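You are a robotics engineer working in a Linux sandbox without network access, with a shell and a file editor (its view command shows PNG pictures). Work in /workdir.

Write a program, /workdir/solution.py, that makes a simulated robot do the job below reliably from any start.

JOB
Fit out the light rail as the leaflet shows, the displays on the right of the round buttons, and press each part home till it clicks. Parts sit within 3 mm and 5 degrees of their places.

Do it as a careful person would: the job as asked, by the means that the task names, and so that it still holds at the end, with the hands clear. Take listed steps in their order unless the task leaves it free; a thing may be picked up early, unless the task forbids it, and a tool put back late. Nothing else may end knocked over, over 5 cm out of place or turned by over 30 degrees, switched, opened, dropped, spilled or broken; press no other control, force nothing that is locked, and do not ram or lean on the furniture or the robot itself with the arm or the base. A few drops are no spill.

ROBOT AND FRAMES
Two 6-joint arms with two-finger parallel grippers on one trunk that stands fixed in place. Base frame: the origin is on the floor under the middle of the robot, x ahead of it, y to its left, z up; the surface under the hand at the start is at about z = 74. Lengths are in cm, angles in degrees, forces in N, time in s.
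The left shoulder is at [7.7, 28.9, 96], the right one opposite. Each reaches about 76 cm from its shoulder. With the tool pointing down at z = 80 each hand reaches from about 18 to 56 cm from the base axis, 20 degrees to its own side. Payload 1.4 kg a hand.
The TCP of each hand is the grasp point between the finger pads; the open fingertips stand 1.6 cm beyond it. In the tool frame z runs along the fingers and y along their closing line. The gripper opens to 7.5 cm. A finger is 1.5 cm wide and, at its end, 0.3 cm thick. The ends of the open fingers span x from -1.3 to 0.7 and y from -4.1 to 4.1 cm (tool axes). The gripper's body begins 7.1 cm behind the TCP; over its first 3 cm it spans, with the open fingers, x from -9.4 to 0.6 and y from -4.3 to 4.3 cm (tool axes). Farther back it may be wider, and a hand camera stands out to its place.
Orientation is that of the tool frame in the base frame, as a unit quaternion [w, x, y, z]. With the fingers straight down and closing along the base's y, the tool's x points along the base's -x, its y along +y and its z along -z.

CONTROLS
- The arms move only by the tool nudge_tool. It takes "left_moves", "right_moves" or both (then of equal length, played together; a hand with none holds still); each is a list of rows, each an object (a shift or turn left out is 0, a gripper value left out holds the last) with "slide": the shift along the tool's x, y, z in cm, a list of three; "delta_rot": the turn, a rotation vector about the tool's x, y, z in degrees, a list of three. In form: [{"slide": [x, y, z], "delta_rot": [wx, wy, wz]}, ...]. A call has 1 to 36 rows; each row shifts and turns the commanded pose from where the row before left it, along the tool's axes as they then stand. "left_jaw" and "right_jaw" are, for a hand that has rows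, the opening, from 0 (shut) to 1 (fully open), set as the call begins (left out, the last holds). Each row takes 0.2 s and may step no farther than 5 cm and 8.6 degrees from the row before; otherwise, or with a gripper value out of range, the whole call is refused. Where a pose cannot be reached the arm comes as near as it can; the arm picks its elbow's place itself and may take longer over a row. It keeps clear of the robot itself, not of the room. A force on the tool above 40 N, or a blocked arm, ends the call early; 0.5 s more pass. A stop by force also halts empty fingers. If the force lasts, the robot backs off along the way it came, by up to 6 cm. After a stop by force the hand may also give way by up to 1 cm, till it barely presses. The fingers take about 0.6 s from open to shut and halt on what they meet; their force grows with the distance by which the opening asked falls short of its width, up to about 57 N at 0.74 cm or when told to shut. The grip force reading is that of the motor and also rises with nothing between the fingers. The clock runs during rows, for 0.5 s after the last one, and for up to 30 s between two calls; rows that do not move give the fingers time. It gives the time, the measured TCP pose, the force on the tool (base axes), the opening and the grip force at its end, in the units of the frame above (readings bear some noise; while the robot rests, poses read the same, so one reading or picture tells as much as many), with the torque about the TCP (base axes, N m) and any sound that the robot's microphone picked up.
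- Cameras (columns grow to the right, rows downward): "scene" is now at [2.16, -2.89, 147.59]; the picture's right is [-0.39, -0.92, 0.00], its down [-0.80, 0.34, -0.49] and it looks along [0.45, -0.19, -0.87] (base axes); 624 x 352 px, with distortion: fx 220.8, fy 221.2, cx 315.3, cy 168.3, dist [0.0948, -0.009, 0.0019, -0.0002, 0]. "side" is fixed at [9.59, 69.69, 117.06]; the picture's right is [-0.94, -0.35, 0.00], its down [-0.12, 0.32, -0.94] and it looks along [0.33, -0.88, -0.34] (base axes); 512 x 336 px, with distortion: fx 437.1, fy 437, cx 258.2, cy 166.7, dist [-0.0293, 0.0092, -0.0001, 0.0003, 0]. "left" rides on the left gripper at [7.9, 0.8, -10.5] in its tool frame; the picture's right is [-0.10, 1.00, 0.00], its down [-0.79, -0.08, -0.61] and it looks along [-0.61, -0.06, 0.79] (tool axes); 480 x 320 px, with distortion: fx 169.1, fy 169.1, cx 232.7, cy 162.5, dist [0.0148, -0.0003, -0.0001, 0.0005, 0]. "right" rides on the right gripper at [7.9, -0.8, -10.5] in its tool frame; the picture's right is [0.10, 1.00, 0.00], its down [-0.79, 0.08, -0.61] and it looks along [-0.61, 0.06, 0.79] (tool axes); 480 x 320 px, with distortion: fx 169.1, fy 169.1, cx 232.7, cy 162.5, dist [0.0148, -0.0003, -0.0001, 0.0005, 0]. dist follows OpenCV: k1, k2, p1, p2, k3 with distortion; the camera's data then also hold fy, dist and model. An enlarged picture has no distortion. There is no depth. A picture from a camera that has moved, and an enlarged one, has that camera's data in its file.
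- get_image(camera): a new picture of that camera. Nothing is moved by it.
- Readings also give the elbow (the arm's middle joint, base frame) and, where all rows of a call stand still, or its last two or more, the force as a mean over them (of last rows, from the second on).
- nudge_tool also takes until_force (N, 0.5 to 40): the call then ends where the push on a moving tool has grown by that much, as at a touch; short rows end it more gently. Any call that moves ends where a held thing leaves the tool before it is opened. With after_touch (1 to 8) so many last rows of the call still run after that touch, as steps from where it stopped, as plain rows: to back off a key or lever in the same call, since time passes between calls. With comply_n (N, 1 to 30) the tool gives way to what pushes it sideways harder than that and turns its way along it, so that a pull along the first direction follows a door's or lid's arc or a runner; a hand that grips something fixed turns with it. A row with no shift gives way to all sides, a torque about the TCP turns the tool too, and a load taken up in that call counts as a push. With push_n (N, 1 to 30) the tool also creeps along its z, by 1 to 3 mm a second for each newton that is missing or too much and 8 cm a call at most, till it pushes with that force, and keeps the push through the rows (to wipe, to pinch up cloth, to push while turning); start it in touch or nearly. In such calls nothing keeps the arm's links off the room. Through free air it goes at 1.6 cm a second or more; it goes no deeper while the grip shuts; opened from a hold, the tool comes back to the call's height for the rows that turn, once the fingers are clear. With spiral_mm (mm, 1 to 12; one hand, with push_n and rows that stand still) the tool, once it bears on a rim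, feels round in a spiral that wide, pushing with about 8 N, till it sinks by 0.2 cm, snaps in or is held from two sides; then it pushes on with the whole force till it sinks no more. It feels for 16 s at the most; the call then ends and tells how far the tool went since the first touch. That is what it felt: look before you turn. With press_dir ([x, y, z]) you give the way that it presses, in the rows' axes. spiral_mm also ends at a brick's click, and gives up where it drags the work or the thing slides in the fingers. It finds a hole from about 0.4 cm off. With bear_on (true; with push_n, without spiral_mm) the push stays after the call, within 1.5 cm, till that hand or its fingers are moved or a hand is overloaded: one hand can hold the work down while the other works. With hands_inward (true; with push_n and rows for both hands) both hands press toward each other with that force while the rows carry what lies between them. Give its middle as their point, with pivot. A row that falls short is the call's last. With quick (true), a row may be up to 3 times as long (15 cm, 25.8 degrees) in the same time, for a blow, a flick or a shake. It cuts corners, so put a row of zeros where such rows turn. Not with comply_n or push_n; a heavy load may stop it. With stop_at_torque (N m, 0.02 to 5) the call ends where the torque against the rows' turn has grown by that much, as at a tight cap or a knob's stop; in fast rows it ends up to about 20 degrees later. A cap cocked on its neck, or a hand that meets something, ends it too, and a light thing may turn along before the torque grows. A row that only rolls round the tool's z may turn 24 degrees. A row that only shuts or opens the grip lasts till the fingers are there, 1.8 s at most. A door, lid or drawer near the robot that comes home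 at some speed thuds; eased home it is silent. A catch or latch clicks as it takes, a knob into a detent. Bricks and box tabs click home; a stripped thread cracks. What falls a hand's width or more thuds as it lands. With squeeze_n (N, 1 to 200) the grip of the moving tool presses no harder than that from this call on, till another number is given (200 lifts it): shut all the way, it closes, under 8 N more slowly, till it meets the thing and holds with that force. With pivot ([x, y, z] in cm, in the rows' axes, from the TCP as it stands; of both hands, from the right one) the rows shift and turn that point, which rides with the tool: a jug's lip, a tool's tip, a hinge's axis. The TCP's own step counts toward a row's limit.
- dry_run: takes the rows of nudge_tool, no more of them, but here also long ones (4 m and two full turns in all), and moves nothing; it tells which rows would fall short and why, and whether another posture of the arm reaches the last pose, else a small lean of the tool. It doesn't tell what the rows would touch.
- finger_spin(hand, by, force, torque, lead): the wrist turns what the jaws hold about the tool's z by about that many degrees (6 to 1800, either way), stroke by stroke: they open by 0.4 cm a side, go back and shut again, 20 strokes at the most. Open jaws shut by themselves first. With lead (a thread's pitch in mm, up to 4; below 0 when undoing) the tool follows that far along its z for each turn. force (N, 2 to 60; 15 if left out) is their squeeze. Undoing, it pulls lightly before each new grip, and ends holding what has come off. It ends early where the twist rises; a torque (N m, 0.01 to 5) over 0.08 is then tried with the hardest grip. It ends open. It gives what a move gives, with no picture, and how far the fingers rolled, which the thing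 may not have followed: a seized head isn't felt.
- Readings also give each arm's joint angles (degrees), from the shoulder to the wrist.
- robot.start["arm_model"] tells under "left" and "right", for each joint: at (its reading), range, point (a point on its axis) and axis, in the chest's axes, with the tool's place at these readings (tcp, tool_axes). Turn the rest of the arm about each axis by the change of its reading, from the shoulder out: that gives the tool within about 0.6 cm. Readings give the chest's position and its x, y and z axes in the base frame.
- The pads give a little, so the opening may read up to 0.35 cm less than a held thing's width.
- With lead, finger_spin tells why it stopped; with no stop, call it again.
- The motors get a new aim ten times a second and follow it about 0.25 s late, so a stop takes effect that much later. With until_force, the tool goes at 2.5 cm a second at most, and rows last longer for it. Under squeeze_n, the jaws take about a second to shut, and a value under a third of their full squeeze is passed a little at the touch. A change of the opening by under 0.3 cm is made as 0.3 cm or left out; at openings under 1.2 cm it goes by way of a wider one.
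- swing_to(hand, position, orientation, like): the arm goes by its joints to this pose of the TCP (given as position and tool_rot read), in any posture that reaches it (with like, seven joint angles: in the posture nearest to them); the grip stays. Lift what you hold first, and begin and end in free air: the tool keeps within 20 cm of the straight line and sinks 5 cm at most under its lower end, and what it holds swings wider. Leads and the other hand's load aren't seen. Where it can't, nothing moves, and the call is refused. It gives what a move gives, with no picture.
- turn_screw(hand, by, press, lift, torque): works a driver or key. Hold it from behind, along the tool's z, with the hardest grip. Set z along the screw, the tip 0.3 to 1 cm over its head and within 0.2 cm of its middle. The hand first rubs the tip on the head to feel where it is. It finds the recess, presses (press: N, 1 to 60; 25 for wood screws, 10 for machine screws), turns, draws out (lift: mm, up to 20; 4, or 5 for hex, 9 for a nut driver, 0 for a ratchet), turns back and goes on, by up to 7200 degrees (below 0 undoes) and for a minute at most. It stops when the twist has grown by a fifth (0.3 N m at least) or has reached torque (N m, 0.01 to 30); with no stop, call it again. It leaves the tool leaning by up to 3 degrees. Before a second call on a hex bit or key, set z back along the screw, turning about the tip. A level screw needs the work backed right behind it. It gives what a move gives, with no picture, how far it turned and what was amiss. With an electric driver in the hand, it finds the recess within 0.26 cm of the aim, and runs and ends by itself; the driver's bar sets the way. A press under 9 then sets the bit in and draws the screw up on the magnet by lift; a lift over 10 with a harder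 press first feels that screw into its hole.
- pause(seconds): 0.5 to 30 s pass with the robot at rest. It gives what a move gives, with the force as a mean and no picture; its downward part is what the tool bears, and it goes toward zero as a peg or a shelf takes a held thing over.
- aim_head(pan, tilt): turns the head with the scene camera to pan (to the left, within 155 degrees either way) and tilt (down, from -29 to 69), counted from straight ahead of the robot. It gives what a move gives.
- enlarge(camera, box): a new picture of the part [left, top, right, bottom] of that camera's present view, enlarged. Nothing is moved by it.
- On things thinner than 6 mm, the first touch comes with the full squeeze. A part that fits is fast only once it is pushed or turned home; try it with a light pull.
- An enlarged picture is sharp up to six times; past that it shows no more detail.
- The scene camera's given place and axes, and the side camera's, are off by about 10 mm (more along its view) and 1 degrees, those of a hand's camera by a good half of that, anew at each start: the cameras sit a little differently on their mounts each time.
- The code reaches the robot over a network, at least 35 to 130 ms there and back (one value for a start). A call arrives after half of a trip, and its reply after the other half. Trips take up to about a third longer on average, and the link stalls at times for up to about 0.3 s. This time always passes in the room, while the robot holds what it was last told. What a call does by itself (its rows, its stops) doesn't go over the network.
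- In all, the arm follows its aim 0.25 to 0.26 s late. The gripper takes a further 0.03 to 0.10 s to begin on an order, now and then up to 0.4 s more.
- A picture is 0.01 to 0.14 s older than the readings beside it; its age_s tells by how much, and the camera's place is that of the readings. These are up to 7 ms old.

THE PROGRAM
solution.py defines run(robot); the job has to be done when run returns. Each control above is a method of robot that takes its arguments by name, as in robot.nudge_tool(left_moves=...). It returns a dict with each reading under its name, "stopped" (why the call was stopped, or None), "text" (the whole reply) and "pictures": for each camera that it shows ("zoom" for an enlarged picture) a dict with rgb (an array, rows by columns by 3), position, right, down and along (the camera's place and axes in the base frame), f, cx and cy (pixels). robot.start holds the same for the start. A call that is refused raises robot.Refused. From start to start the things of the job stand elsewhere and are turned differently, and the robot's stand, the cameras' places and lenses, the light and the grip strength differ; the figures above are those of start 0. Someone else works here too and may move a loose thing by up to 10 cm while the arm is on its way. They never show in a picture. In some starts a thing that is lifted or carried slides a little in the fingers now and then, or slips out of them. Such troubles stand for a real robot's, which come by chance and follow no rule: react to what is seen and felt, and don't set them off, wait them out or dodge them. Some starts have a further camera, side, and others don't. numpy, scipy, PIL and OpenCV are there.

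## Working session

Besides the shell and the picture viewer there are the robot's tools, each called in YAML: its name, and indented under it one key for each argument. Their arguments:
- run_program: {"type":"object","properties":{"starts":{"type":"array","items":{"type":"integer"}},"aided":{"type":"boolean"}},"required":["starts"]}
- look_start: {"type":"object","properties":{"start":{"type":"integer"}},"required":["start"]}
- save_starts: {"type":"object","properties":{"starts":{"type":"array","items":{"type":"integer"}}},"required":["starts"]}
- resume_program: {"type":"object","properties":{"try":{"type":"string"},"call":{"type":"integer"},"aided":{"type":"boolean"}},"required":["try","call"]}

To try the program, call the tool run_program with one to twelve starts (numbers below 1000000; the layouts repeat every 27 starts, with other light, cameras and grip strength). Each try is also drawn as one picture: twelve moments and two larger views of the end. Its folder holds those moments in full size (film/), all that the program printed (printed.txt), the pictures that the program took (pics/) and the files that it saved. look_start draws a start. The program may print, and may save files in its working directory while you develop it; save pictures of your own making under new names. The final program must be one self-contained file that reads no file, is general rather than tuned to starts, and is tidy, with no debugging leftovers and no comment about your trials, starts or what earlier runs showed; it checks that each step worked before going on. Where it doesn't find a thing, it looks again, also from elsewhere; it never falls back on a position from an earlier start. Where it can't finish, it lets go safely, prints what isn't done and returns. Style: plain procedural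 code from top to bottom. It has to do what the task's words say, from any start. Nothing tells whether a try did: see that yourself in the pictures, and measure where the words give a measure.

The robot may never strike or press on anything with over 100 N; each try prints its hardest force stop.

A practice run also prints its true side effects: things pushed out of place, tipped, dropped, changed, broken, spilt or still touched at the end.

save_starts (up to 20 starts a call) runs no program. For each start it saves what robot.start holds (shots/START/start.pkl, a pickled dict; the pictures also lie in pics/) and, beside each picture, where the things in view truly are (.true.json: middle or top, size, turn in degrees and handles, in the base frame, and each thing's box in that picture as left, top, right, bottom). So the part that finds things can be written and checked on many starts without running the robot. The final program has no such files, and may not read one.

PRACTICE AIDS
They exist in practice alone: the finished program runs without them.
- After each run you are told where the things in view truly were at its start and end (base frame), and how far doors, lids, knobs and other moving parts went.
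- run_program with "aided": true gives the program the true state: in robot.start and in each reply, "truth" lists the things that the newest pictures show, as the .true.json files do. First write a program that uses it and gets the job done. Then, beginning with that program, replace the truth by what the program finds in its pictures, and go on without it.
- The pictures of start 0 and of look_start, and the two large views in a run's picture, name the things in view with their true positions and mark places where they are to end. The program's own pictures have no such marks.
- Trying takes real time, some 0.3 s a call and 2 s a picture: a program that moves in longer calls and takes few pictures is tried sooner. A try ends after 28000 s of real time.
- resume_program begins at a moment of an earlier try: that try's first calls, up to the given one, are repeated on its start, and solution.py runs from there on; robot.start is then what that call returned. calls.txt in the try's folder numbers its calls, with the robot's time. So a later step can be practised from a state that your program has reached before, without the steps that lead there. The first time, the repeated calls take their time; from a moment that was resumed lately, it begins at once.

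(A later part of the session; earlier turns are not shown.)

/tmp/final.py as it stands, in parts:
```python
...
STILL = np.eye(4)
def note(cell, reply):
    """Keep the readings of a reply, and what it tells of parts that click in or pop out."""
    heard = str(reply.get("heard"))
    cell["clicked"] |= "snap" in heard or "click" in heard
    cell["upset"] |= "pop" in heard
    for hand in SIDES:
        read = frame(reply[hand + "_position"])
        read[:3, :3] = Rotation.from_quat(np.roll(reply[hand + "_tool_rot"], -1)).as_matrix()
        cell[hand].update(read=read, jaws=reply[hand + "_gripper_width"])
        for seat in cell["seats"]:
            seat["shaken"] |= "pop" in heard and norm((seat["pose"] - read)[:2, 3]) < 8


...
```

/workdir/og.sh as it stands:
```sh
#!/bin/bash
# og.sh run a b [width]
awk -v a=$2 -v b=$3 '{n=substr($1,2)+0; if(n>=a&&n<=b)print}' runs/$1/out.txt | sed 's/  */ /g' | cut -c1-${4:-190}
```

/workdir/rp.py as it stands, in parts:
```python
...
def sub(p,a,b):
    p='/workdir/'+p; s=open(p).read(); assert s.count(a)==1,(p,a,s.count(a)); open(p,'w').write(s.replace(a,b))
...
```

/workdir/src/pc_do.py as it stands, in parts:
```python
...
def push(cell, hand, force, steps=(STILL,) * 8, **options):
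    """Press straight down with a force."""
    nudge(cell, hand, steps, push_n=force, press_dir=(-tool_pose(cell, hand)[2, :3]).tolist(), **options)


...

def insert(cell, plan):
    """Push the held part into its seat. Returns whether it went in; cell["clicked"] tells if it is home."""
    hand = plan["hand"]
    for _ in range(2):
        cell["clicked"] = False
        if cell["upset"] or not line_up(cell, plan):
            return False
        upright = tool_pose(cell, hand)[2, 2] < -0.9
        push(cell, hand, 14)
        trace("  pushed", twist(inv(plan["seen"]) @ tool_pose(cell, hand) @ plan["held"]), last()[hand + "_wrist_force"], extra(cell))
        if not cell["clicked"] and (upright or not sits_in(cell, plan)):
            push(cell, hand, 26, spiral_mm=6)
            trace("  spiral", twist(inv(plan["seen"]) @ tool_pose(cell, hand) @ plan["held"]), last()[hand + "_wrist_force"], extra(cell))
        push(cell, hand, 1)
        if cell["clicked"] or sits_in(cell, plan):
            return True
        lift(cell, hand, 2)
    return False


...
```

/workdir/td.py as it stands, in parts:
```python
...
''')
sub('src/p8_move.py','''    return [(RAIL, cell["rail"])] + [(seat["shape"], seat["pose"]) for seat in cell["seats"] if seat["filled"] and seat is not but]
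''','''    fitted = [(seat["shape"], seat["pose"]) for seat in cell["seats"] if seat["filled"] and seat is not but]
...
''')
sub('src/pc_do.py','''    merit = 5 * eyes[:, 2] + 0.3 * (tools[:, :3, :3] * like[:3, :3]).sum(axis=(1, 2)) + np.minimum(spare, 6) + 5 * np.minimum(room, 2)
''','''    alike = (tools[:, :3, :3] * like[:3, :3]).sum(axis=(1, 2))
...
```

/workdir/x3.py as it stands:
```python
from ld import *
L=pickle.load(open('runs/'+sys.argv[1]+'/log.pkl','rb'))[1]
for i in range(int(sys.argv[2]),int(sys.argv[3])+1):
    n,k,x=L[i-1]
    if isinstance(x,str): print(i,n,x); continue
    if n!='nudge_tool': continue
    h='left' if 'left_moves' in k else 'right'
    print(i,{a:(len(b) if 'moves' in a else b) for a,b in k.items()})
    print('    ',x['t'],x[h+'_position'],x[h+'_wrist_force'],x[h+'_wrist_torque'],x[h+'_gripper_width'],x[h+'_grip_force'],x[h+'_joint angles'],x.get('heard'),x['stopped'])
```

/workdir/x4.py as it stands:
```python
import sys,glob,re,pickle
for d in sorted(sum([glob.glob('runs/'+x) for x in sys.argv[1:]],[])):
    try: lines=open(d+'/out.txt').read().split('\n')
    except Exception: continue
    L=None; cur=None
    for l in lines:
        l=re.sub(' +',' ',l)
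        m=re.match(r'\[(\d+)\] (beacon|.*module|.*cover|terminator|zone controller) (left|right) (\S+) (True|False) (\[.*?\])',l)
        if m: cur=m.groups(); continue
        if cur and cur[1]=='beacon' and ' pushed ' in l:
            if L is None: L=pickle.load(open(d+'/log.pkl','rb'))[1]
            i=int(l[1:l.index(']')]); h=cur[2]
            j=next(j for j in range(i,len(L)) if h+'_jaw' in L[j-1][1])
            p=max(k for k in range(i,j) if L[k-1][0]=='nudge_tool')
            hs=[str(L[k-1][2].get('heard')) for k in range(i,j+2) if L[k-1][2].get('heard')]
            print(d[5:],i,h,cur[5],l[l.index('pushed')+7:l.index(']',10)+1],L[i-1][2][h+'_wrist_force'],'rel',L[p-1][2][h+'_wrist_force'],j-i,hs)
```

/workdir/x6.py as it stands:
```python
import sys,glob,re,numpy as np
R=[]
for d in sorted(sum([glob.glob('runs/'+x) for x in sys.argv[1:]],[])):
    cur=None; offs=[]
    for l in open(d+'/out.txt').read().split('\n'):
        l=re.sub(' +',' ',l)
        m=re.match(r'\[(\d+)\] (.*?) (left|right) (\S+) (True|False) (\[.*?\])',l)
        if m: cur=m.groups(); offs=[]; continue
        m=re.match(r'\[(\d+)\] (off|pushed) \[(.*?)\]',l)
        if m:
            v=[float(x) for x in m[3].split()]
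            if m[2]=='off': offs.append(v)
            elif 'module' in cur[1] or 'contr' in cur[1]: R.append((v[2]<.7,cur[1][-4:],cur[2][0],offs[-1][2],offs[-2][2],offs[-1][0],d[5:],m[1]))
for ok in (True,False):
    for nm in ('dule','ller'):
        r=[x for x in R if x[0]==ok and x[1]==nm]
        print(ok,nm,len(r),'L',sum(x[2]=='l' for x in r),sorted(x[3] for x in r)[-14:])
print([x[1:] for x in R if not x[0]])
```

```bash
cd /workdir && python x6.py '029_*' | cut -c1-400; for d in runs/029_*; do echo $d $(grep -E 'SOUND (pop|thud)|LOST|GONE|STRAY|UNSEEN|drag|pluck |STOP|REFUSED' $d/out.txt | sed 's/  */ /g' | cut -c1-34 | tr '\n' ';'); done; python x4.py '029_*' 2>&1 | cut -c1-150
```

```text
True dule 38 L 5 [1.28, 1.28, 1.29, 1.34, 1.36, 1.39, 1.39, 1.42, 1.46, 1.46, 1.46, 1.49, 1.54, 1.65]
True ller 10 L 8 [1.05, 1.09, 1.19, 1.2, 1.23, 1.26, 1.26, 1.27, 1.34, 1.5]
False dule 7 L 1 [1.16, 1.35, 1.37, 1.48, 1.5, 1.55, 1.55]
False ller 0 L 0 []
[('dule', 'l', 1.48, 2.2, 0.04, '029_start136', '673'), ('dule', 'r', 1.16, 1.38, 0.05, '029_start142', '324'), ('dule', 'r', 1.37, 1.98, -0.05, '029_start142', '342'), ('dule', 'r', 1.55, 1.58, -0.08, '029_start148', '392'), ('dule', 'r', 1.5, 1.6, 0.05, '029_start154', '626'), ('dule', 'r', 1.35, 1.56, 0.02, '029_start156', '446'), ('dule', 'r', 1.55, 1.55, 0.05, '029_start156', '594')]
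runs/029_start136 [234] STOP in row 8 (right hand): ;[300] STOP in row 8 (right hand): ;[393] STOP in row 8 (left hand): i;[433] STOP in row 8 (right hand): ;[643] STOP in row 8 (right hand): ;[674] STOP in row 8 (left hand): i;[692] STOP in row 8 (left hand): i;[733] STOP in row 8 (right hand): ;
runs/029_start142 [76] STOP in row 8 (right hand): i;[259] STOP in row 8 (left hand): i;[343] STOP in row 8 (right hand): ;[380] STOP in row 8 (right hand): ;[467] STOP in row 8 (right hand): ;[489] drag [-1. 0. 0.] (array([-0.;[501] drag [-1. 0. 0.] (array([-0.;[541] drag [-0.98 0.17 0. ] (array;[551] drag [-0.98 0.17 0. ] (array;[696] SOUND pop;
runs/029_start148 [82] SOUND pop;[166] STOP in row 8 (right hand): ;[224] STOP in row 8 (right hand): ;[263] STOP in row 7 (right hand): ;[263] LOST;[275] STRAY end terminator None;[296] STOP in row 4 (right hand): ;[296] LOST;[307] STRAY end terminator None;[345] STOP in row 8 (right hand): ;[393] STOP in row 8 (right hand): ;[411] STOP in row 8 (right hand): ;[478] STOP in row 8 (right hand): ;[506] STOP in row 4 (right hand): ;[506] LOST;[517] STRAY end terminator None;[677] STRAY end terminator None;[830] STOP in row 8 (left hand): i;[856] STOP in row 4 (left hand): t;[856] LOST;[871] drag [-0.94 0.34 0. ] (array;[881] drag [-0.94 0.34 0. ] (array;[940] STOP in row 24 (right hand):;[940] SOUND thud;[940] LOST;[1022] STOP in row 8 (right hand):;
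runs/029_start153 [154] STOP in row 8 (right hand): ;[325] STOP in row 8 (right hand): ;[384] STOP in row 8 (right hand): ;[426] STOP in row 8 (right hand): ;[487] STOP in row 8 (right hand): ;
runs/029_start154 [216] STOP in row 8 (right hand): ;[334] STOP in row 8 (left hand): i;[398] STOP in row 8 (right hand): ;[494] STOP in row 21 (left hand): ;[494] LOST;[629] STOP in row 8 (right hand): ;[671] STOP in row 8 (right hand): ;
runs/029_start155 [76] STOP in row 8 (right hand): i;[334] STOP in row 8 (right hand): ;[377] STOP in row 8 (left hand): i;[419] STOP in row 8 (right hand): ;[477] STOP in row 8 (right hand): ;[554] drag [-0.87 -0.5 0. ] (array;
runs/029_start156 [175] STOP in row 8 (right hand): ;[204] STOP in row 8 (right hand): ;[392] STOP in row 8 (right hand): ;[449] STOP in row 8 (right hand): ;[534] STOP in row 8 (right hand): ;[595] STOP in row 8 (right hand): ;[633] STOP in row 8 (right hand): ;[698] drag [-0.87 0.5 0. ] (array(;
runs/029_start157 [114] SOUND pop;[216] STOP in row 8 (left hand): i;[279] STOP in row 8 (right hand): ;[306] STOP in row 10 (left hand): ;[306] LOST;[369] STOP in row 8 (right hand): ;[406] STOP in row 8 (right hand): ;[464] STOP in row 8 (right hand): ;[530] STOP in row 5 (left hand): t;[530] LOST;[608] SOUND pop;
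runs/029_start158 [252] STOP in row 8 (right hand): ;[339] STOP in row 8 (right hand): ;[535] STOP in row 8 (right hand): ;[565] STOP in row 8 (right hand): ;[607] STOP in row 8 (right hand): ;
runs/029_start159 [354] STOP in row 8 (right hand): ;[440] STOP in row 8 (right hand): ;[497] STOP in row 8 (right hand): ;
029_start136 534 left [-45, 45] [-0.29 0.15 -0.37 0.41 3.18 0.61] [-5.3, 8.9, 12.2] rel [-1.0, 4.8, 3.2] 6 []
029_start142 677 left [-45, 45] [-0.15 -0.04 -0.4 0.76 3.55 0.1 ] [-6.0, 7.7, 11.9] rel [1.0, 4.3, 5.0] 6 []
029_start148 648 left [-45, 45] [-0.37 0.09 0.09 1.24 3.41 0.49] [-2.6, 9.9, 12.4] rel [3.5, 4.1, 4.0] 6 []
029_start148 827 left [-45, 45] [-0.41 0.01 0.44 0.32 3.64 0.89] [-1.7, 10.5, 13.2] rel [-2.4, 1.9, 2.8] 7 []
029_start153 581 left [-45, 45] [-0.15 0.14 0.02 1.24 3.77 1.11] [-0.6, 10.4, 11.5] rel [1.5, 5.7, 4.5] 6 []
029_start154 532 left [0, 0] [ 0.04 0.07 -0.45 0.3 0.09 0.04] [1.0, 1.5, 13.1] rel [-0.8, 0.7, 3.1] 2 ['snap']
029_start155 609 left [-45, 45] [-0.11 -0.06 -0.4 0.66 3.07 0.91] [-1.5, 7.9, 12.0] rel [1.8, 4.3, 3.5] 6 []
029_start156 734 left [-40, 50] [-0.43 -0.07 -0.45 -0.42 4.71 -0.57] [-7.4, -1.1, 12.3] rel [-0.5, -4.8, 4.3] 6 []
029_start157 590 left [-45, 45] [-0.35 0.2 -0.01 0.38 4.04 0.43] [-2.0, 12.3, 13.0] rel [2.6, 4.0, 3.4] 6 []
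029_start157 671 left [-45, 45] [-0.13 -0.13 -0.26 -0.82 2.72 -0.39] [-0.5, -0.6, 0.0] rel [1.0, -0.8, 0.1] 14 ['snap', 'snap']
029_start158 481 right [-45, 45] [-0.22 -0.15 -0.17 0.89 3.77 1.01] [-11.2, 2.1, 11.6] rel [-3.3, 2.8, 3.6] 6 []
029_start159 607 left [-45, 45] [-0.09 0.17 -0.15 0.95 4.27 0.17] [-1.9, 10.2, 12.1] rel [3.1, 4.4, 4.5] 6 []
```

View /workdir/runs/029_start148/film.png

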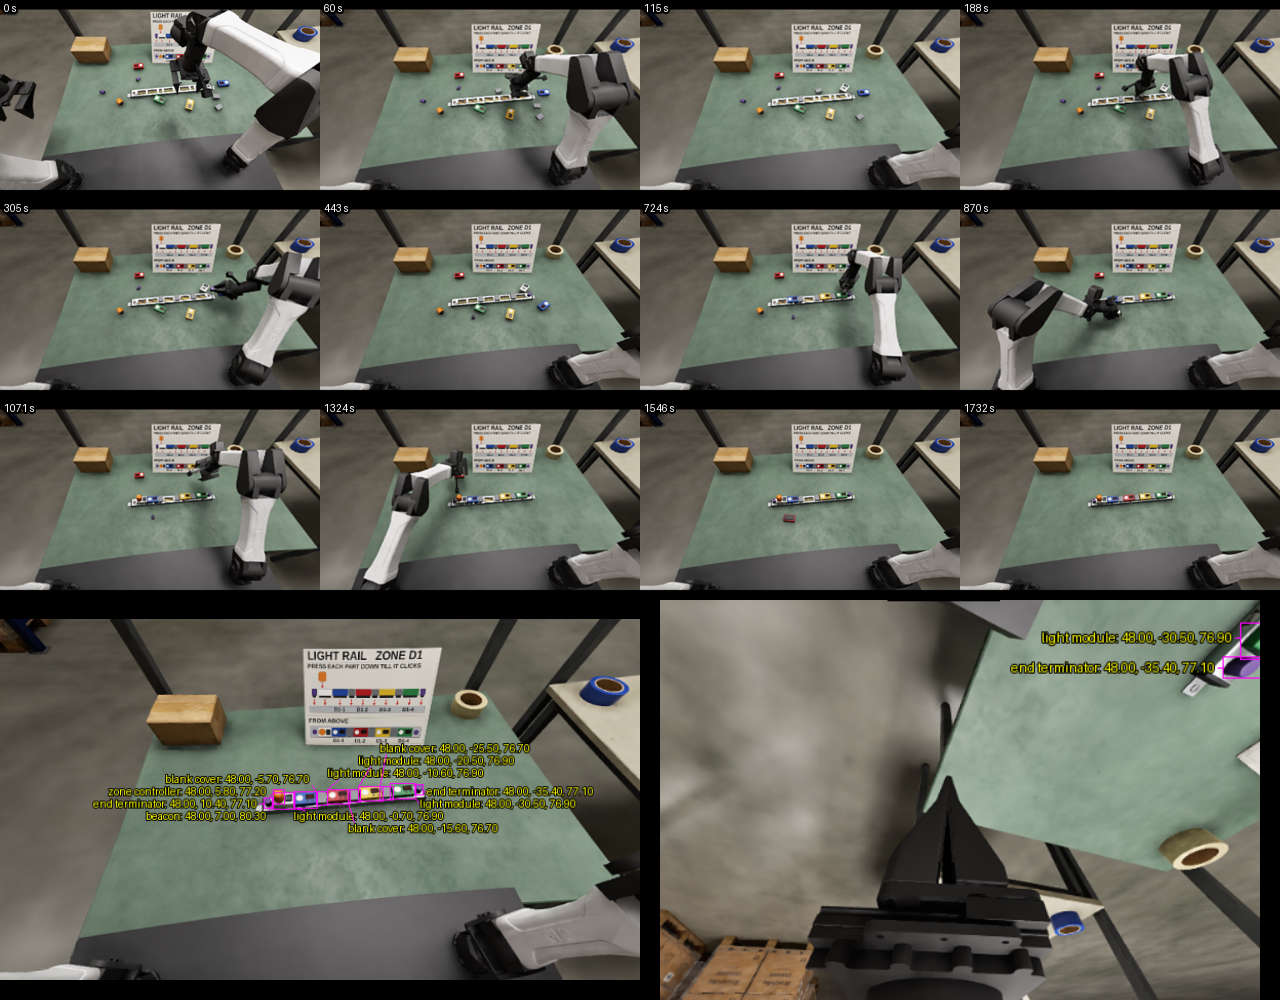

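```bash
cd /workdir && python x3.py 029_start142 692 698 | cut -c1-150; ./og.sh 029_start142 690 749 130; echo; python x3.py 029_start148 79 84 | cut -c1-150; ./og.sh 029_start148 79 100 130; echo;  python x3.py 029_start157 111 115 | cut -c1-150; echo; python x3.py 029_start157 605 609 | cut -c1-150; grep -c 'SOUND pop' runs/025_*/out.txt runs/026_*/out.txt | grep -v ':0'
```

```text
692 {'left_moves': 5}
     1084.0 [52.95, 11.08, 81.51] [0.5, 0.0, 0.2] [0.03, 0.02, 0.02] 4.76 0.0 [29.0, 57.1, 0.0, 59.1, 60.7, 96.3, -92.2] None None
693 {'left_moves': 2, 'left_jaw': 0.0}
     1085.2 [53.04, 11.02, 81.4] [-2.9, 1.2, -1.3] [-0.02, -0.04, -0.02] 3.0 53.2 [29.0, 57.4, 0.0, 58.7, 60.7, 96.3, -92.1] None None
694 {'left_moves': 8, 'push_n': 14, 'press_dir': [-0.08835102427304582, 0.005432824729367295, 0.9960745860252448]}
     1087.4 [53.01, 11.1, 81.1] [-3.4, -2.1, 14.0] [-0.05, 0.13, 0.03] 3.0 53.1 [29.2, 57.7, 0.0, 59.1, 60.3, 97.1, -92.1] None None
695 {'left_moves': 8, 'push_n': 22, 'press_dir': [-0.10194537440382347, 0.009179205856992102, 0.9947476478069699]}
     1089.6 [52.97, 11.11, 80.85] [-2.2, -3.7, 22.6] [-0.06, 0.59, -0.01] 3.0 52.8 [29.3, 58.0, 0.0, 59.2, 60.0, 97.3, -92.2] snap None
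696 {'left_moves': 8, 'push_n': 1, 'press_dir': [-0.10568995036439682, 0.01174616632965065, 0.9943297551459116]}
     1091.8 [53.05, 11.06, 81.27] [-2.7, 1.1, 1.0] [0.04, -0.06, -0.02] 3.0 53.1 [29.1, 57.5, 0.0, 59.0, 60.4, 96.7, -92.2] pop None
697 {'left_moves': 2, 'left_jaw': 0.0, 'squeeze_n': 3}
     1092.8 [53.06, 11.08, 81.28] [1.9, -2.6, 2.7] [0.04, 0.05, 0.0] 3.04 7.3 [29.0, 57.3, 0.0, 59.3, 60.1, 96.6, -92.3] None None
698 {'left_moves': 2, 'left_jaw': 0.8986666666666667, 'squeeze_n': 200}
     1094.0 [52.99, 11.1, 81.23] [1.1, -0.7, -0.4] [0.01, 0.0, -0.03] 6.72 0.0 [29.1, 57.3, 0.0, 59.5, 60.0, 96.7, -92.3] snap None
[690] rail [-0.07 -0.1 -0.08 -0.16 0.25 -0.19] 0.90 225
[690] regrip left 0.05 (array([-29.26, 56.62, 60.28, 63.01, 5. , -91.04]), np.float64(24.991505027021844)) [ 0.05 -0. 2.41 -7.85 0
[693] shut 3.00 [([53.0, 12.0, 80.4], 0)]
[694] gpressed 14 [ 0.08 -0.06 0.46 0.5 0.85 0.29] [ -2.29 -1.88 -14.25] [([53.0, 12.0, 80.4], 1)]
[695] SOUND snap
[695] gpressed 22 [ 0.05 -0.1 0.71 0.63 1.07 0.5 ] [ -2.32 -0.03 -22.89] [([53.0, 12.0, 80.3], 0)]
[696] SOUND pop
[698] SOUND snap
[699] DONE beacon
[707] SURVEY []
[711] rail [ 0.01 0.14 0.07 -0.48 0.07 0.12] 0.91 413
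[713] pressed 20 [ 0.08 -0.06 -0.21] [0.0, 2.4, 19.8]
[714] pressed 30 [-0.13 -0.02 -0.61] [-3.9, 5.2, 29.0]
[720] rail [-0.02 -0.13 -0.02 -0.55 0.98 -0.23] 0.87 610
[722] pressed 20 [-0.17 0.33 -0.08] [-7.1, 1.4, 19.1]
[723] pressed 30 [-0.18 0.4 -0.46] [-10.5, 0.3, 27.8]
[729] rail [-0.05 -0.12 -0.13 -0.38 0.68 -0.24] 0.89 226
[729] regrip left 0.05 (array([-29.26, 56.62, 60.28, 63.01, 5. , -91.04]), np.float64(24.991505027021844)) [ 0.05 -0. 2.41 -7.85 0
[734] shut 3.00 [([53.0, 12.0, 80.3], 0)]
[735] gpressed 14 [ 0.07 -0.07 0.62 0.32 0.48 0.27] [ -0.68 1.25 -14.41] [([53.0, 12.0, 80.3], 0)]
[736] gpressed 22 [ 0.02 -0.1 0.78 0.6 0.91 0.29] [ -3.12 -2.41 -21.65] [([53.0, 12.0, 80.3], 0)]
[737] gpressed 30 [ 0.02 -0.35 1.18 1.07 1.46 0.42] [ -4.08 -1.81 -29.27] [([53.0, 12.0, 80.3], 0)]
[749] SURVEY []
[749] OPEN None
[749] cpu 72.02

81 {'right_moves': 8, 'push_n': 14, 'press_dir': [0.08258717332156405, 0.004138912488045775, 0.9965752496455896]}
     101.6 [48.05, -5.61, 77.97] [2.6, 1.9, 13.5] [0.01, 0.32, -0.05] 3.9 56.6 [33.8, 64.7, 0.0, 50.8, 63.6, 88.3, -56.3] snap None
82 {'right_moves': 8, 'push_n': 1, 'press_dir': [0.07985732880602857, -0.001072707141890835, 0.996805726476004]}
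     103.8 [48.1, -5.55, 78.13] [-3.4, -2.2, 1.6] [-0.01, -0.01, -0.01] 3.9 56.6 [33.9, 64.6, 0.0, 50.7, 63.7, 88.3, -56.3] pop None
83 {'right_moves': 2, 'right_jaw': 0.0, 'squeeze_n': 3}
     104.7 [48.13, -5.53, 78.16] [0.4, 0.4, 3.0] [-0.02, 0.08, 0.0] 3.98 7.8 [33.9, 64.5, 0.0, 50.7, 63.6, 88.3, -56.3] None None
84 {'right_moves': 2, 'right_jaw': 0.824, 'squeeze_n': 200}
     105.9 [48.83, -5.34, 78.23] [4.0, 1.7, 4.2] [-0.03, 0.09, -0.01] 6.16 0.1 [33.9, 64.4, 0.0, 50.8, 62.1, 89.1, -56.7] snap None
[80] held [ 0.01 0. -0. 0. -0.01 -0. ] 0.79 45
[80] rail [ 0.12 -0.26 0.02 0.06 -0.45 0.17] 0.98 309
[80] off [ 0.07 -0.2 1.57 -0.35 -0.38 0.12]
[81] SOUND snap
[81] pushed [-0.07 -0.04 -0.06 -0.05 -0.22 -0.01] [2.6, 1.9, 13.5] 101.6
[82] SOUND pop
[84] SOUND snap
[85] DONE blank cover
[93] SURVEY [('blank cover', [56.0, -16.0, 75.0, 0.0, -0.0, 19.0]), ('blank cover', [36.0, -36.0, 75.0, 0.0, 0.0, 26.0])]
[96] seen [-0.29 0.29 -0.24 0.05 -0.09 -0.22] 0.91 0.98
[96] blank cover right 0.00 True [0, 0] [ 35.43 -35.89] [ 49.35 -14.02]
[98] check [ 0.05 -0.09 0.27 -0.01 -0.02 -0.1 ] 0.84

113 {'right_moves': 8, 'push_n': 14, 'press_dir': [-0.037078557873363296, -0.00045753945238929136, 0.9993122491011908]}
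     159.2 [42.9, -20.55, 77.86] [0.2, -0.7, 14.9] [0.07, -0.33, -0.01] 2.9 56.2 [13.4, 48.2, 0.0, 84.0, 51.3, 90.7, 10.7] snap None
114 {'right_moves': 8, 'push_n': 1, 'press_dir': [-0.0346096124290436, -0.002099180527820125, 0.9993987033054543]}
     161.3 [42.93, -20.53, 78.1] [1.0, -0.7, 2.7] [0.03, -0.03, 0.0] 2.9 56.1 [13.4, 48.0, 0.0, 83.8, 51.7, 90.7, 10.7] pop None
115 {'right_moves': 2, 'right_jaw': 0.0, 'squeeze_n': 3}
     162.3 [42.95, -20.55, 78.09] [1.0, 0.8, 3.9] [-0.01, -0.05, -0.01] 2.97 7.2 [13.4, 48.1, 0.0, 83.6, 51.9, 90.7, 10.7] None None

605 {'left_moves': 4}
     890.4 [42.82, 2.39, 81.07] [-0.4, 1.2, -0.1] [0.03, 0.03, 0.04] 4.84 0.1 [42.1, 49.6, 0.0, 72.4, 58.7, 89.3, -91.3] None None
606 {'left_moves': 2, 'left_jaw': 0.0}
     891.6 [42.94, 2.38, 81.01] [1.6, -1.2, 4.1] [-0.01, 0.04, 0.04] 2.99 56.1 [42.1, 49.6, 0.0, 72.7, 58.2, 89.5, -91.3] None None
607 {'left_moves': 8, 'push_n': 14, 'press_dir': [-0.0030590058928605685, 0.0004974780717050881, 0.9999951974877256]}
     893.8 [42.93, 2.55, 80.67] [-0.7, -2.1, 13.7] [0.52, 0.69, 0.02] 2.99 56.6 [42.2, 49.7, 0.0, 73.4, 57.4, 90.3, -91.5] snap None
608 {'left_moves': 8, 'push_n': 1, 'press_dir': [-0.018093777311634942, 0.000977233667405939, 0.9998358166403906]}
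     896.0 [42.97, 2.48, 80.85] [-1.9, 1.6, 1.7] [0.07, 0.05, -0.01] 2.99 56.5 [42.2, 49.6, 0.0, 73.3, 57.5, 90.2, -91.5] pop None
609 {'left_moves': 2, 'left_jaw': 0.0, 'squeeze_n': 3}
     896.9 [43.0, 2.46, 80.86] [1.5, -2.2, 4.6] [0.1, -0.03, 0.03] 3.04 6.4 [42.2, 49.9, 0.0, 72.7, 58.0, 90.1, -91.3] None None
runs/026_start148/out.txt:2
runs/026_start149/out.txt:1
```

```bash
cd /workdir && n=$(grep 'SOUND pop' runs/026_start149/out.txt | tr -dc '0-9'); python x3.py 026_start149 $((n-3)) $((n+2)) | cut -c1-150; ./og.sh 029_start157 608 728 110 | grep -v -E 'held|rail|off|slid'; cat src/p9_survey.py | sed -n 60,148p
```

```text
77 {'right_moves': 8, 'push_n': 14, 'press_dir': [0.07355888375690986, -0.0035860298499121738, 0.9972844283404577]}
     112.1 [47.93, -5.88, 77.96] [3.7, 1.4, 14.2] [-0.06, 0.98, -0.05] 3.9 60.1 [33.3, 63.3, 0.0, 53.5, 61.9, 87.3, -56.9] snap None
78 {'right_moves': 4, 'push_n': 3, 'press_dir': [0.07603157902235089, -0.000873600666860152, 0.997105027473657]}
     113.5 [48.0, -5.87, 78.07] [-2.4, -2.7, 3.2] [0.03, 0.04, 0.0] 3.9 59.7 [33.3, 63.2, 0.0, 53.3, 62.1, 87.2, -57.0] pop None
79 {'right_moves': 2, 'right_jaw': 1.0}
     115.1 [48.38, -5.89, 78.22] [0.6, 0.9, 1.0] [0.0, 0.0, 0.03] 7.5 0.0 [33.2, 63.1, 0.0, 53.3, 61.6, 87.7, -57.3] snap None
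80 {'right_moves': 5}
     116.6 [48.02, -6.17, 82.96] [-0.5, -0.3, -1.2] [0.0, -0.04, 0.02] 7.5 0.1 [33.1, 60.2, 0.0, 48.0, 70.5, 87.7, -57.2] None None
[608] SOUND pop
[610] SOUND snap
[611] DONE beacon
[620] SURVEY []
[627] SURVEY []
[630] seen [ 0.31 0.1 -0.3 9.5 0.06 0. ] 0.50 0.92
[630] end terminator left 6.75 False [-30, -30] [62.38 12.65] [29.45 0.95]
[632] check [ 0.09 0.03 0.06 0. 0. -0.13] 0.82
[635] at [-0.07 0.04 -0.09 0.13 0.04 0.14] [-2.8, 0.3, 0.5]
[636] shut 2.00
[643] lower 0.72 [0.1, -0.9, 1.0]
[643] down [-0.06 -0.21 0.3 0.36 -0.49 -0.07] [0.1, -0.9, 1.0]
[651] seen [ 0.01 -0. -0.16 -0.94 -0.03 0. ] 0.65 0.98
[651] end terminator right 3.39 True [-45, 45] [29.37 1.09] [ 43.79 -39.19]
[653] check [ 0.03 -0.02 0.21 0.01 0.01 -0.34] 0.94
[656] at [ 0.04 0.02 0.06 0.14 -0.11 -0.03] [-0.8, -1.0, 4.1]
[657] shut 1.97
[671] SOUND snap
[671] pushed [-0.13 -0.13 -0.26 -0.82 2.72 -0.39] [-10.4, -5.2, 14.3] 992.9
[676] DONE end terminator
[682] SOUND snap
[682] pressed 20 [ 0.06 -0.04 -0.13] [1.3, -0.7, 20.9]
[690] pressed 20 [-0.12 -0.22 0. ] [0.1, 3.2, 20.4]
[691] pressed 30 [-0.36 -0.09 -0.42] [-1.5, 5.7, 28.9]
[700] pressed 20 [-0.06 0.14 0.04] [0.4, -2.1, 20.9]
[701] pressed 30 [-0.35 0.02 -0.46] [-0.7, -5.1, 28.9]
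[709] regrip left 0.00 (array([-40.74, 48.94, 73.59, 57.48, 0. , -94.18]), np.float64(23.815314067908048)) [ 0
[712] shut 2.99 [([43.0, 2.0, 80.3], 0)]
[713] gpressed 14 [ 0.02 -0.04 0.13 -0.12 0.85 0.38] [ -0.85 3.39 -13.7 ] [([43.0, 2.0, 80.3], 0)]
[714] gpressed 22 [ 0.07 -0.09 0.29 -0.01 1.5 0.63] [ -3.61 0.77 -22. ] [([43.0, 2.0, 80.3], 0)]
[715] gpressed 30 [ 0.06 -0.35 0.76 0.79 1.93 0.63] [ -4.17 -1.77 -28. ] [([43.0, 2.0, 80.3], 0)]
[728] SURVEY []
[728] OPEN None
[728] cpu 82.25
    inset = np.minimum(grid - LEAFLET["low"], LEAFLET["high"] - grid)[:, ::2].min(axis=1)
    rim, weights, guess = grid[inset < 3], np.sign(inset[inset < 3]), pivot @ LEAFLET_LEAN
    spread = np.array([10, 5, 0.1, 1, 0.3, 15])
    pose = search_bright(wide, paper, moved(guess, rim), weights, pivot, spread, 30000) @ guess
    cell["obstacles"] = [(DECK, np.eye(4)), (LEAFLET, pose), (LEAFLET_STAND, pose @ inv(LEAFLET_LEAN))]
    cell["feet"] = [(RAIL_FOOT, cell["rail"]), (LEAFLET_FOOT, pose @ inv(LEAFLET_LEAN))]
    contrast = 2 * np.mean(sample(paper, project(wide, moved(pose, rim[None]))[0]) * weights)
    page = np.array([[(x, 0, z) for x in np.arange(-20, 20, 0.3)] for z in np.arange(2, 29, 0.3)])
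    page = sample(wide["rgb"], project(wide, moved(pose, page))[0])
    peaks = [cv2.minMaxLoc(cv2.blur(likeness(page, module["colour"]), (9, 5))) for module in MODULES]
    trace("leaflet", contrast, min(peak[1] for peak in peaks))
    if contrast < 0.2 or min(peak[1] for peak in peaks) < 0.4:
        return None
    return [MODULES[index] for index in np.argsort([peak[3][0] for peak in peaks])]


def presence(view, seat):
    """How much a picture speaks for (up to 1) or against (down to -1) a seat holding its part."""
    shape = seat["shape"]
    near = patch(view, middle(shape, seat["pose"]), 6)
    labels, maps = sketch(near, shape, seat["pose"]), evidence(near, shape)
    covered = sum(likeness(near["rgb"], colour) for colour in HUES if colour != shape["colour"]) > 0.5
    covered = cv2.morphologyEx(np.uint8(covered), cv2.MORPH_OPEN, np.ones((7, 7)))
    return np.where(covered, 0.25, np.choose(labels, [0] + maps[:5]))[(labels > 0) & (labels != 4)].mean()


def shows_through(view, shape, pose, things):
    """Whether a part's colour is seen where these things would hide it. Then it lies on them, not behind them."""
    points = (moved(pose, shape["body"][None]) + middle(shape, pose)) / 2
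    hidden = np.any([behind(view, points, *thing, 0) for thing in things], axis=0)
    coloured = likeness(sample(view["rgb"], project(view, points)[0]), shape["colour"]) > 0.5
    return shape["colour"] in HUES and np.mean(hidden & coloured) > 0.25


def find_stray(cell, shape, others):
    """Points that fill the outline of a part that rests askew or on the rail, level with its middle; or None."""
    view = cell["bench"]
    sign, alike = likeness(view["rgb"], shape["colour"]) > 0.5, [thing for thing in others if thing[0] is not RAIL]
    if shape["colour"] in HUES:
        alike = [(other, pose) for other, pose in alike if other is shape or "colour" not in other]
    else:
        change = np.log((view["rgb"] + 20) / (cell["first look"] + 20))
        sign &= np.abs(change - np.median(change)).max(axis=2) > 0.12
    sign &= without(view, alike, 0.5)["hidden"] == 0
    count, labels = cv2.connectedComponents(np.uint8(cv2.blur(np.float32(sign), (9, 9)) > 0.5))
    blobs = []
    for label in range(1, count):
        filled = np.zeros_like(view["hidden"])
        paint(filled, np.argwhere(labels == label)[:, ::-1])
        pixels = np.argwhere(filled)[:, ::-1]
        centre = on_level(view, pixels.mean(axis=0), TABLE + 1.5)
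        size = len(pixels) * (project(view, centre)[1] / view["lens"][0, 0]) ** 2
        if in_reach(centre) and np.prod((shape["high"] - shape["low"])[:2]) / 3 < size < 70:
            blobs.append(pixels)
    if not blobs:
        return None
    pixels, levels = max(blobs, key=len), np.arange(TABLE + 9, TABLE, -0.1)
    ray = np.array([frame(on_level(view, pixels.mean(axis=0), level)) for level in levels])
    return on_level(view, pixels, levels[np.argmax(clearance(raised(ray, -0.6), POINT, others) < 0.6)])


def survey(cell, sharp):
    """Note where the parts for the open seats lie, and where the mat is free of anything else."""
    mat = np.uint8(likeness(cv2.blur(sharp["rgb"], (5, 5)), "mat") > 0.5)
    mat = cv2.morphologyEx(mat, cv2.MORPH_OPEN, np.ones((9, 9)))
    _, labels, stats, _ = cv2.connectedComponentsWithStats(mat)
    bench = np.zeros_like(mat)
    paint(bench, np.argwhere(labels == 1 + np.argmax(stats[1:, cv2.CC_STAT_AREA]))[:, ::-1])
    cell.setdefault("first look", sharp["rgb"])
    cell["bench"], cell["loose"] = dict(sharp, hidden=1 - bench), []
    missing = []
    for shape in MODULES + [BEACON, TERMINATOR, CONTROLLER, COVER]:
        wanted = sum(seat["shape"] is shape for seat in open_seats(cell))
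        if wanted:
            others = all_things(cell)
            area = without(cell["bench"], others + cell["feet"])["hidden"] == 0
            poses = [match["pose"] for match in find_parts(sharp, shape, others, area, shape["name"] in cell["tumbled"])
                     if not shows_through(sharp, shape, match["pose"], fixed_things(cell))][:wanted]
            cell["loose"] += [{"shape": shape, "pose": pose, "seen by": []} for pose in poses]
            missing += [shape] * (wanted - len(poses))
    for shape in missing:
        points, rest = find_stray(cell, shape, all_things(cell)), resting_poses(shape)[0]
        trace("STRAY", shape["name"], None if points is None else points.mean(axis=0))
        if points is not None:
            pose = frame(points.mean(axis=0) - middle(shape, rest)) @ rest
            cell["loose"].append({"shape": shape, "pose": pose, "seen by": [], "perched": points[0, 2] > TABLE + 2})
    cell["mat"] = dict(sharp, hidden=1 - (mat | without(sharp, loose_things(cell), 0.8)["hidden"]))
```

```bash
cd /workdir && cat > x5.py <<'E'
from rp import *
s=open('src/pc_do.py').read(); assert s.count('        push(cell, hand, 1)\n')==2
open('src/pc_do.py','w').write(s.replace('        push(cell, hand, 1)\n','        ease_off(cell, hand)\n'))
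sub('src/pc_do.py','''def insert(cell, plan):''','''def ease_off(cell, hand):
    """Take the push off a part in its seat. Some stays on one that has clicked, lest the hand draw it out again."""
    if cell["clicked"]:
        push(cell, hand, 5, [STILL] * 4)
    else:
        push(cell, hand, 1)


def insert(cell, plan):''')
sub('src/p8_move.py','''    cell["clicked"] |= "snap" in heard or "click" in heard
''','''    cell["clicked"] = "snap" in heard or "click" in heard or (cell["clicked"] and "pop" not in heard)
''')
E
python x5.py && ./fin.sh /tmp/final.py && awk 'length>120' /tmp/final.py; ./mk.sh; cp -r src src_030; wc -l /tmp/final.py; python -m pyflakes /tmp/final.py 2>&1 | head; grep -n -i -E 'truth|trace|pickle|open\(|start[0-9]|trial|debug' /tmp/final.py | head
```

```text
1798 /tmp/final.py
python3.13: No module named pyflakes
```

run_program:
  starts: [149,157,160,161,162,163,164,165]
  aided: true

```text
start 149: the program ran to its end; ended at 1008 s after 646 calls; force stops 0; side effects: none; picture: runs/030_start149/film.png
truly, at the start (base frame, cm): end terminator middle [35.0, 8.6, 75.0], turned 38.0 degrees; zone controller middle [58.2, 9.9, 75.6], turned -46.0 degrees; light module middle [35.9, -32.1, 75.3], turned 160.0 degrees; blank cover middle [42.8, -44.5, 75.1], turned -108.0 degrees; light module middle [56.1, 25.7, 75.3], turned 112.0 degrees; blank cover middle [56.2, -47.2, 75.1], turned 52.0 degrees; light module middle [54.0, -25.4, 75.3], turned 12.0 degrees; blank cover middle [43.1, 3.7, 75.1], turned -15.0 degrees; light module middle [37.3, -15.7, 75.3], turned 156.0 degrees; end terminator middle [37.7, -6.9, 75.0], turned 35.0 degrees; beacon middle [63.9, 19.5, 75.5], turned 155.0 degrees
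truly, at the end (base frame, cm): end terminator middle [48.0, 10.4, 77.1], turned -146.0 degrees; zone controller middle [48.0, 5.8, 77.2], turned -90.0 degrees; light module middle [48.0, -0.7, 76.9], turned -90.0 degrees; blank cover middle [48.0, -5.7, 76.7], turned 89.0 degrees; light module middle [48.0, -10.6, 76.9], turned -90.0 degrees; blank cover middle [48.0, -15.6, 76.7], turned 90.0 degrees; light module middle [48.0, -20.5, 76.9], turned -90.0 degrees; blank cover middle [48.0, -25.5, 76.7], turned -91.0 degrees; light module middle [48.0, -30.5, 76.9], turned -90.0 degrees; end terminator middle [48.0, -35.4, 77.1], turned -112.0 degrees; beacon middle [48.0, 7.0, 80.3], turned 85.0 degrees
Done: every part has clicked home on the rail.

start 157: the program ran to its end; ended at 886 s after 579 calls; force stops 0; side effects: none; picture: runs/030_start157/film.png
truly, at the start (base frame, cm): end terminator middle [62.3, 11.0, 75.0], turned -23.0 degrees; zone controller middle [37.2, -15.4, 75.6], turned -164.0 degrees; light module middle [57.8, -43.2, 75.3], turned 11.0 degrees; blank cover middle [23.3, -27.2, 75.1], turned 154.0 degrees; light module middle [38.0, 28.2, 75.3], turned 100.0 degrees; blank cover middle [35.7, -24.9, 75.1], turned -144.0 degrees; light module middle [35.4, -49.8, 75.3], turned -2.0 degrees; blank cover middle [51.1, -36.0, 75.1], turned 159.0 degrees; light module middle [50.3, -26.5, 75.3], turned -46.0 degrees; end terminator middle [49.0, -9.0, 75.0], turned 26.0 degrees; beacon middle [50.4, 22.2, 75.5], turned 111.0 degrees
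truly, at the end (base frame, cm): end terminator middle [43.0, -40.4, 77.1], turned -126.0 degrees; zone controller middle [43.0, 0.8, 77.2], turned -90.0 degrees; light module middle [43.0, -5.7, 76.9], turned -89.0 degrees; blank cover middle [43.0, -30.5, 76.7], turned 91.0 degrees; light module middle [43.0, -15.6, 76.9], turned -89.0 degrees; blank cover middle [43.0, -10.7, 76.7], turned -90.0 degrees; light module middle [43.0, -25.5, 76.9], turned -90.0 degrees; blank cover middle [43.0, -20.6, 76.7], turned -90.0 degrees; light module middle [43.0, -35.5, 76.9], turned -91.0 degrees; end terminator middle [43.0, 5.4, 77.1], turned 63.0 degrees; beacon middle [43.0, 2.0, 80.3], turned 75.0 degrees
Done: every part has clicked home on the rail.

start 160: the program ran to its end; ended at 1170 s after 734 calls; force stops 0; side effects: none; picture: runs/030_start160/film.png
truly, at the start (base frame, cm): end terminator middle [57.1, 6.7, 75.0], turned 3.0 degrees; zone controller middle [57.9, -1.7, 75.6], turned 115.0 degrees; light module middle [60.6, -41.8, 75.3], turned -43.0 degrees; blank cover middle [49.5, -47.0, 75.1], turned 11.0 degrees; light module middle [65.7, 42.8, 75.3], turned -166.0 degrees; blank cover middle [41.3, -22.2, 75.1], turned 4.0 degrees; light module middle [32.4, -7.8, 75.3], turned -21.0 degrees; blank cover middle [55.6, -25.5, 75.1], turned 58.0 degrees; light module middle [42.3, 16.5, 75.3], turned -1.0 degrees; end terminator middle [60.9, 20.5, 75.0], turned -85.0 degrees; beacon middle [39.9, 33.6, 75.5], turned -22.0 degrees
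truly, at the end (base frame, cm): end terminator middle [48.0, -25.4, 77.1], turned -47.0 degrees; zone controller middle [48.0, 15.8, 77.2], turned -90.0 degrees; light module middle [48.0, 9.3, 76.9], turned -90.0 degrees; blank cover middle [48.0, -15.5, 76.7], turned 89.0 degrees; light module middle [48.0, -0.6, 76.9], turned -90.0 degrees; blank cover middle [48.0, -5.6, 76.7], turned 89.0 degrees; light module middle [48.0, -10.5, 76.9], turned -90.0 degrees; blank cover middle [48.0, 4.3, 76.7], turned 91.0 degrees; light module middle [48.0, -20.5, 76.9], turned -90.0 degrees; end terminator middle [48.0, 20.4, 77.1], turned 90.0 degrees; beacon middle [48.0, 17.0, 80.3], turned 104.0 degrees
Done: every part has clicked home on the rail.

start 161: the program ran to its end; ended at 1281 s after 780 calls; force stops 0; side effects: none; picture: runs/030_start161/film.png
truly, at the start (base frame, cm): end terminator middle [36.3, 9.7, 75.0], turned -171.0 degrees; zone controller middle [40.4, -0.6, 75.6], turned 83.0 degrees; light module middle [30.9, -21.4, 75.3], turned 143.0 degrees; blank cover middle [32.9, -9.7, 75.1], turned 133.0 degrees; light module middle [56.1, -5.6, 75.3], turned 67.0 degrees; blank cover middle [55.0, -32.6, 75.1], turned -154.0 degrees; light module middle [55.4, 9.2, 75.3], turned 147.0 degrees; blank cover middle [61.0, -40.8, 75.1], turned 57.0 degrees; light module middle [65.0, 24.7, 75.3], turned -82.0 degrees; end terminator middle [36.0, 18.5, 75.0], turned 59.0 degrees; beacon middle [53.8, 27.0, 75.5], turned -96.0 degrees
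truly, at the end (base frame, cm): end terminator middle [48.0, 20.4, 77.1], turned 118.0 degrees; zone controller middle [48.0, 15.8, 77.2], turned -89.0 degrees; light module middle [48.0, 9.3, 76.9], turned -90.0 degrees; blank cover middle [48.0, 4.3, 76.7], turned 91.0 degrees; light module middle [48.0, -0.6, 76.9], turned -90.0 degrees; blank cover middle [48.0, -5.6, 76.7], turned -90.0 degrees; light module middle [48.0, -10.5, 76.9], turned -90.0 degrees; blank cover middle [48.0, -15.5, 76.7], turned 90.0 degrees; light module middle [48.0, -20.5, 76.9], turned -90.0 degrees; end terminator middle [48.0, -25.4, 77.1], turned -72.0 degrees; beacon middle [48.0, 17.0, 80.3], turned 66.0 degrees
Done: every part has clicked home on the rail.

start 162: the program ran to its end; ended at 909 s after 595 calls; force stops 0; side effects: none; picture: runs/030_start162/film.png
truly, at the start (base frame, cm): end terminator middle [50.6, -11.6, 75.0], turned -92.0 degrees; zone controller middle [55.9, -20.3, 75.6], turned 61.0 degrees; light module middle [55.2, -36.9, 75.3], turned -49.0 degrees; blank cover middle [28.4, -26.8, 75.1], turned -165.0 degrees; light module middle [48.0, 20.3, 75.3], turned 5.0 degrees; blank cover middle [67.0, -45.2, 75.1], turned -157.0 degrees; light module middle [30.7, -15.3, 75.3], turned 12.0 degrees; blank cover middle [30.5, -46.3, 75.1], turned -71.0 degrees; light module middle [36.7, 6.8, 75.3], turned 33.0 degrees; end terminator middle [33.2, -4.4, 75.0], turned 87.0 degrees; beacon middle [64.8, 11.4, 75.5], turned 26.0 degrees
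truly, at the end (base frame, cm): end terminator middle [43.0, -40.4, 77.1], turned -135.0 degrees; zone controller middle [43.0, 0.8, 77.2], turned -90.0 degrees; light module middle [43.0, -5.7, 76.9], turned -90.0 degrees; blank cover middle [43.0, -20.6, 76.7], turned 90.0 degrees; light module middle [43.0, -15.6, 76.9], turned -89.0 degrees; blank cover middle [43.0, -30.5, 76.7], turned 90.0 degrees; light module middle [43.0, -25.5, 76.9], turned -90.0 degrees; blank cover middle [43.0, -10.7, 76.7], turned 91.0 degrees; light module middle [43.0, -35.5, 76.9], turned -90.0 degrees; end terminator middle [43.0, 5.4, 77.1], turned -135.0 degrees; beacon middle [43.0, 2.0, 80.3], turned 175.0 degrees
Done: every part has clicked home on the rail.

start 163: the program ran to its end; ended at 1196 s after 735 calls; force stops 1, the hardest at 40 N; side effects: none; picture: runs/030_start163/film.png
truly, at the start (base frame, cm): end terminator middle [54.5, 23.7, 75.0], turned -35.0 degrees; zone controller middle [41.4, 14.6, 75.6], turned 58.0 degrees; light module middle [59.3, -14.9, 75.3], turned -81.0 degrees; blank cover middle [58.1, -24.9, 75.1], turned -113.0 degrees; light module middle [51.1, 38.7, 75.3], turned 25.0 degrees; blank cover middle [54.3, -0.3, 75.1], turned 97.0 degrees; light module middle [41.3, -34.0, 75.3], turned -75.0 degrees; blank cover middle [57.6, -33.8, 75.1], turned 9.0 degrees; light module middle [29.9, 8.6, 75.3], turned -22.0 degrees; end terminator middle [55.9, 50.4, 75.0], turned -88.0 degrees; beacon middle [54.5, 5.8, 75.5], turned -10.0 degrees
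truly, at the end (base frame, cm): end terminator middle [48.0, -15.4, 77.1], turned 115.0 degrees; zone controller middle [48.0, 25.8, 77.2], turned -90.0 degrees; light module middle [48.0, 19.3, 76.9], turned -90.0 degrees; blank cover middle [48.0, -5.5, 76.7], turned -91.0 degrees; light module middle [48.0, 9.4, 76.9], turned -90.0 degrees; blank cover middle [48.0, 14.3, 76.7], turned 90.0 degrees; light module middle [48.0, -0.5, 76.9], turned -90.0 degrees; blank cover middle [48.0, 4.4, 76.7], turned -90.0 degrees; light module middle [48.0, -10.5, 76.9], turned -90.0 degrees; end terminator middle [48.0, 30.4, 77.1], turned 119.0 degrees; beacon middle [48.0, 27.0, 80.3], turned 113.0 degrees
Done: every part has clicked home on the rail.

start 164: the program ran to its end; ended at 1018 s after 660 calls; force stops 0; side effects: none; picture: runs/030_start164/film.png
truly, at the start (base frame, cm): end terminator middle [55.6, 3.9, 75.0], turned -61.0 degrees; zone controller middle [62.9, -4.5, 75.6], turned -76.0 degrees; light module middle [30.3, -21.1, 75.3], turned 41.0 degrees; blank cover middle [56.4, -27.5, 75.1], turned 49.0 degrees; light module middle [44.2, 21.2, 75.3], turned 136.0 degrees; blank cover middle [64.7, -53.9, 75.1], turned -43.0 degrees; light module middle [42.0, -4.0, 75.3], turned -174.0 degrees; blank cover middle [44.0, -44.5, 75.1], turned 56.0 degrees; light module middle [54.6, -13.2, 75.3], turned 70.0 degrees; end terminator middle [34.2, 21.0, 75.0], turned 18.0 degrees; beacon middle [62.0, 19.4, 75.5], turned 0.0 degrees
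truly, at the end (base frame, cm): end terminator middle [48.0, 10.4, 77.1], turned -149.0 degrees; zone controller middle [48.0, 5.8, 77.2], turned -90.0 degrees; light module middle [48.0, -0.7, 76.9], turned -91.0 degrees; blank cover middle [48.0, -15.6, 76.7], turned 90.0 degrees; light module middle [48.0, -10.6, 76.9], turned -89.0 degrees; blank cover middle [48.0, -25.5, 76.7], turned -89.0 degrees; light module middle [48.0, -20.5, 76.9], turned -90.0 degrees; blank cover middle [48.0, -5.7, 76.7], turned 90.0 degrees; light module middle [48.0, -30.5, 76.9], turned -90.0 degrees; end terminator middle [48.0, -35.4, 77.1], turned -100.0 degrees; beacon middle [48.0, 7.0, 80.3], turned 52.0 degrees
Done: every part has clicked home on the rail.

start 165: the program ran to its end; ended at 1119 s after 658 calls; force stops 0; side effects: none; picture: runs/030_start165/film.png
truly, at the start (base frame, cm): end terminator middle [39.6, 21.8, 75.0], turned 124.0 degrees; zone controller middle [33.6, 13.0, 75.6], turned 62.0 degrees; light module middle [62.8, -46.4, 75.3], turned -16.0 degrees; blank cover middle [29.4, -22.5, 75.1], turned 58.0 degrees; light module middle [60.3, 8.9, 75.3], turned 80.0 degrees; blank cover middle [73.9, -44.7, 75.1], turned -5.0 degrees; light module middle [31.9, -13.0, 75.3], turned -155.0 degrees; blank cover middle [50.3, -9.1, 75.1], turned -157.0 degrees; light module middle [46.9, 16.3, 75.3], turned -70.0 degrees; end terminator middle [47.1, 7.2, 75.0], turned 78.0 degrees; beacon middle [53.6, 18.1, 75.5], turned 112.0 degrees
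truly, at the end (base frame, cm): end terminator middle [43.0, -40.4, 77.1], turned -124.0 degrees; zone controller middle [43.0, 0.8, 77.2], turned -90.0 degrees; light module middle [43.0, -5.7, 76.9], turned -89.0 degrees; blank cover middle [43.0, -20.6, 76.7], turned -90.0 degrees; light module middle [43.0, -15.6, 76.9], turned -90.0 degrees; blank cover middle [43.0, -30.5, 76.7], turned -90.0 degrees; light module middle [43.0, -25.5, 76.9], turned -90.0 degrees; blank cover middle [43.0, -10.7, 76.7], turned 89.0 degrees; light module middle [43.0, -35.5, 76.9], turned -90.0 degrees; end terminator middle [43.0, 5.4, 77.1], turned 157.0 degrees; beacon middle [43.0, 2.0, 80.3], turned 73.0 degrees
Done: every part has clicked home on the rail.
```

```bash
cd /workdir; for d in runs/030_*; do echo $d snaps $(grep -c 'SOUND.*snap' $d/out.txt) $(grep -E 'SOUND.*(pop|thud)|LOST|GONE|STRAY|UNSEEN|pluck |REFUSED' $d/out.txt | sed 's/  */ /g' | cut -c1-34 | tr '\n' ';'); done; grep STOP runs/030_start163/out.txt | cut -c1-120;  python x6.py '030_*' | tail -3 | cut -c1-400
```

```text
runs/030_start149 snaps 11 [68] LOST;
runs/030_start157 snaps 11
runs/030_start160 snaps 11
runs/030_start161 snaps 11 [500] LOST;[568] LOST;[623] LOST;[640] pluck [38.69 1.39 75.1 ] [np;
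runs/030_start162 snaps 11
runs/030_start163 snaps 11 [304] LOST;
runs/030_start164 snaps 11
runs/030_start165 snaps 11
[254] STOP in row 6 (right hand): the force on the tool passed its limit at 40 N (the readings are from after the stop);
[304] STOP in row 15 (right hand): the held thing left the tool
[361] STOP in row 8 (right hand): it sank and bears again, or is held from two sides
[429] STOP in row 8 (right hand): it sank and bears again, or is held from two sides
[623] STOP in row 8 (left hand): it sank and bears again, or is held from two sides
[675] STOP in row 8 (left hand): it sank and bears again, or is held from two sides
[715] STOP in row 8 (left hand): it sank and bears again, or is held from two sides
False dule 1 L 0 [1.41]
False ller 0 L 0 []
[('dule', 'r', 1.41, 1.32, -0.09, '030_start149', '397')]
```

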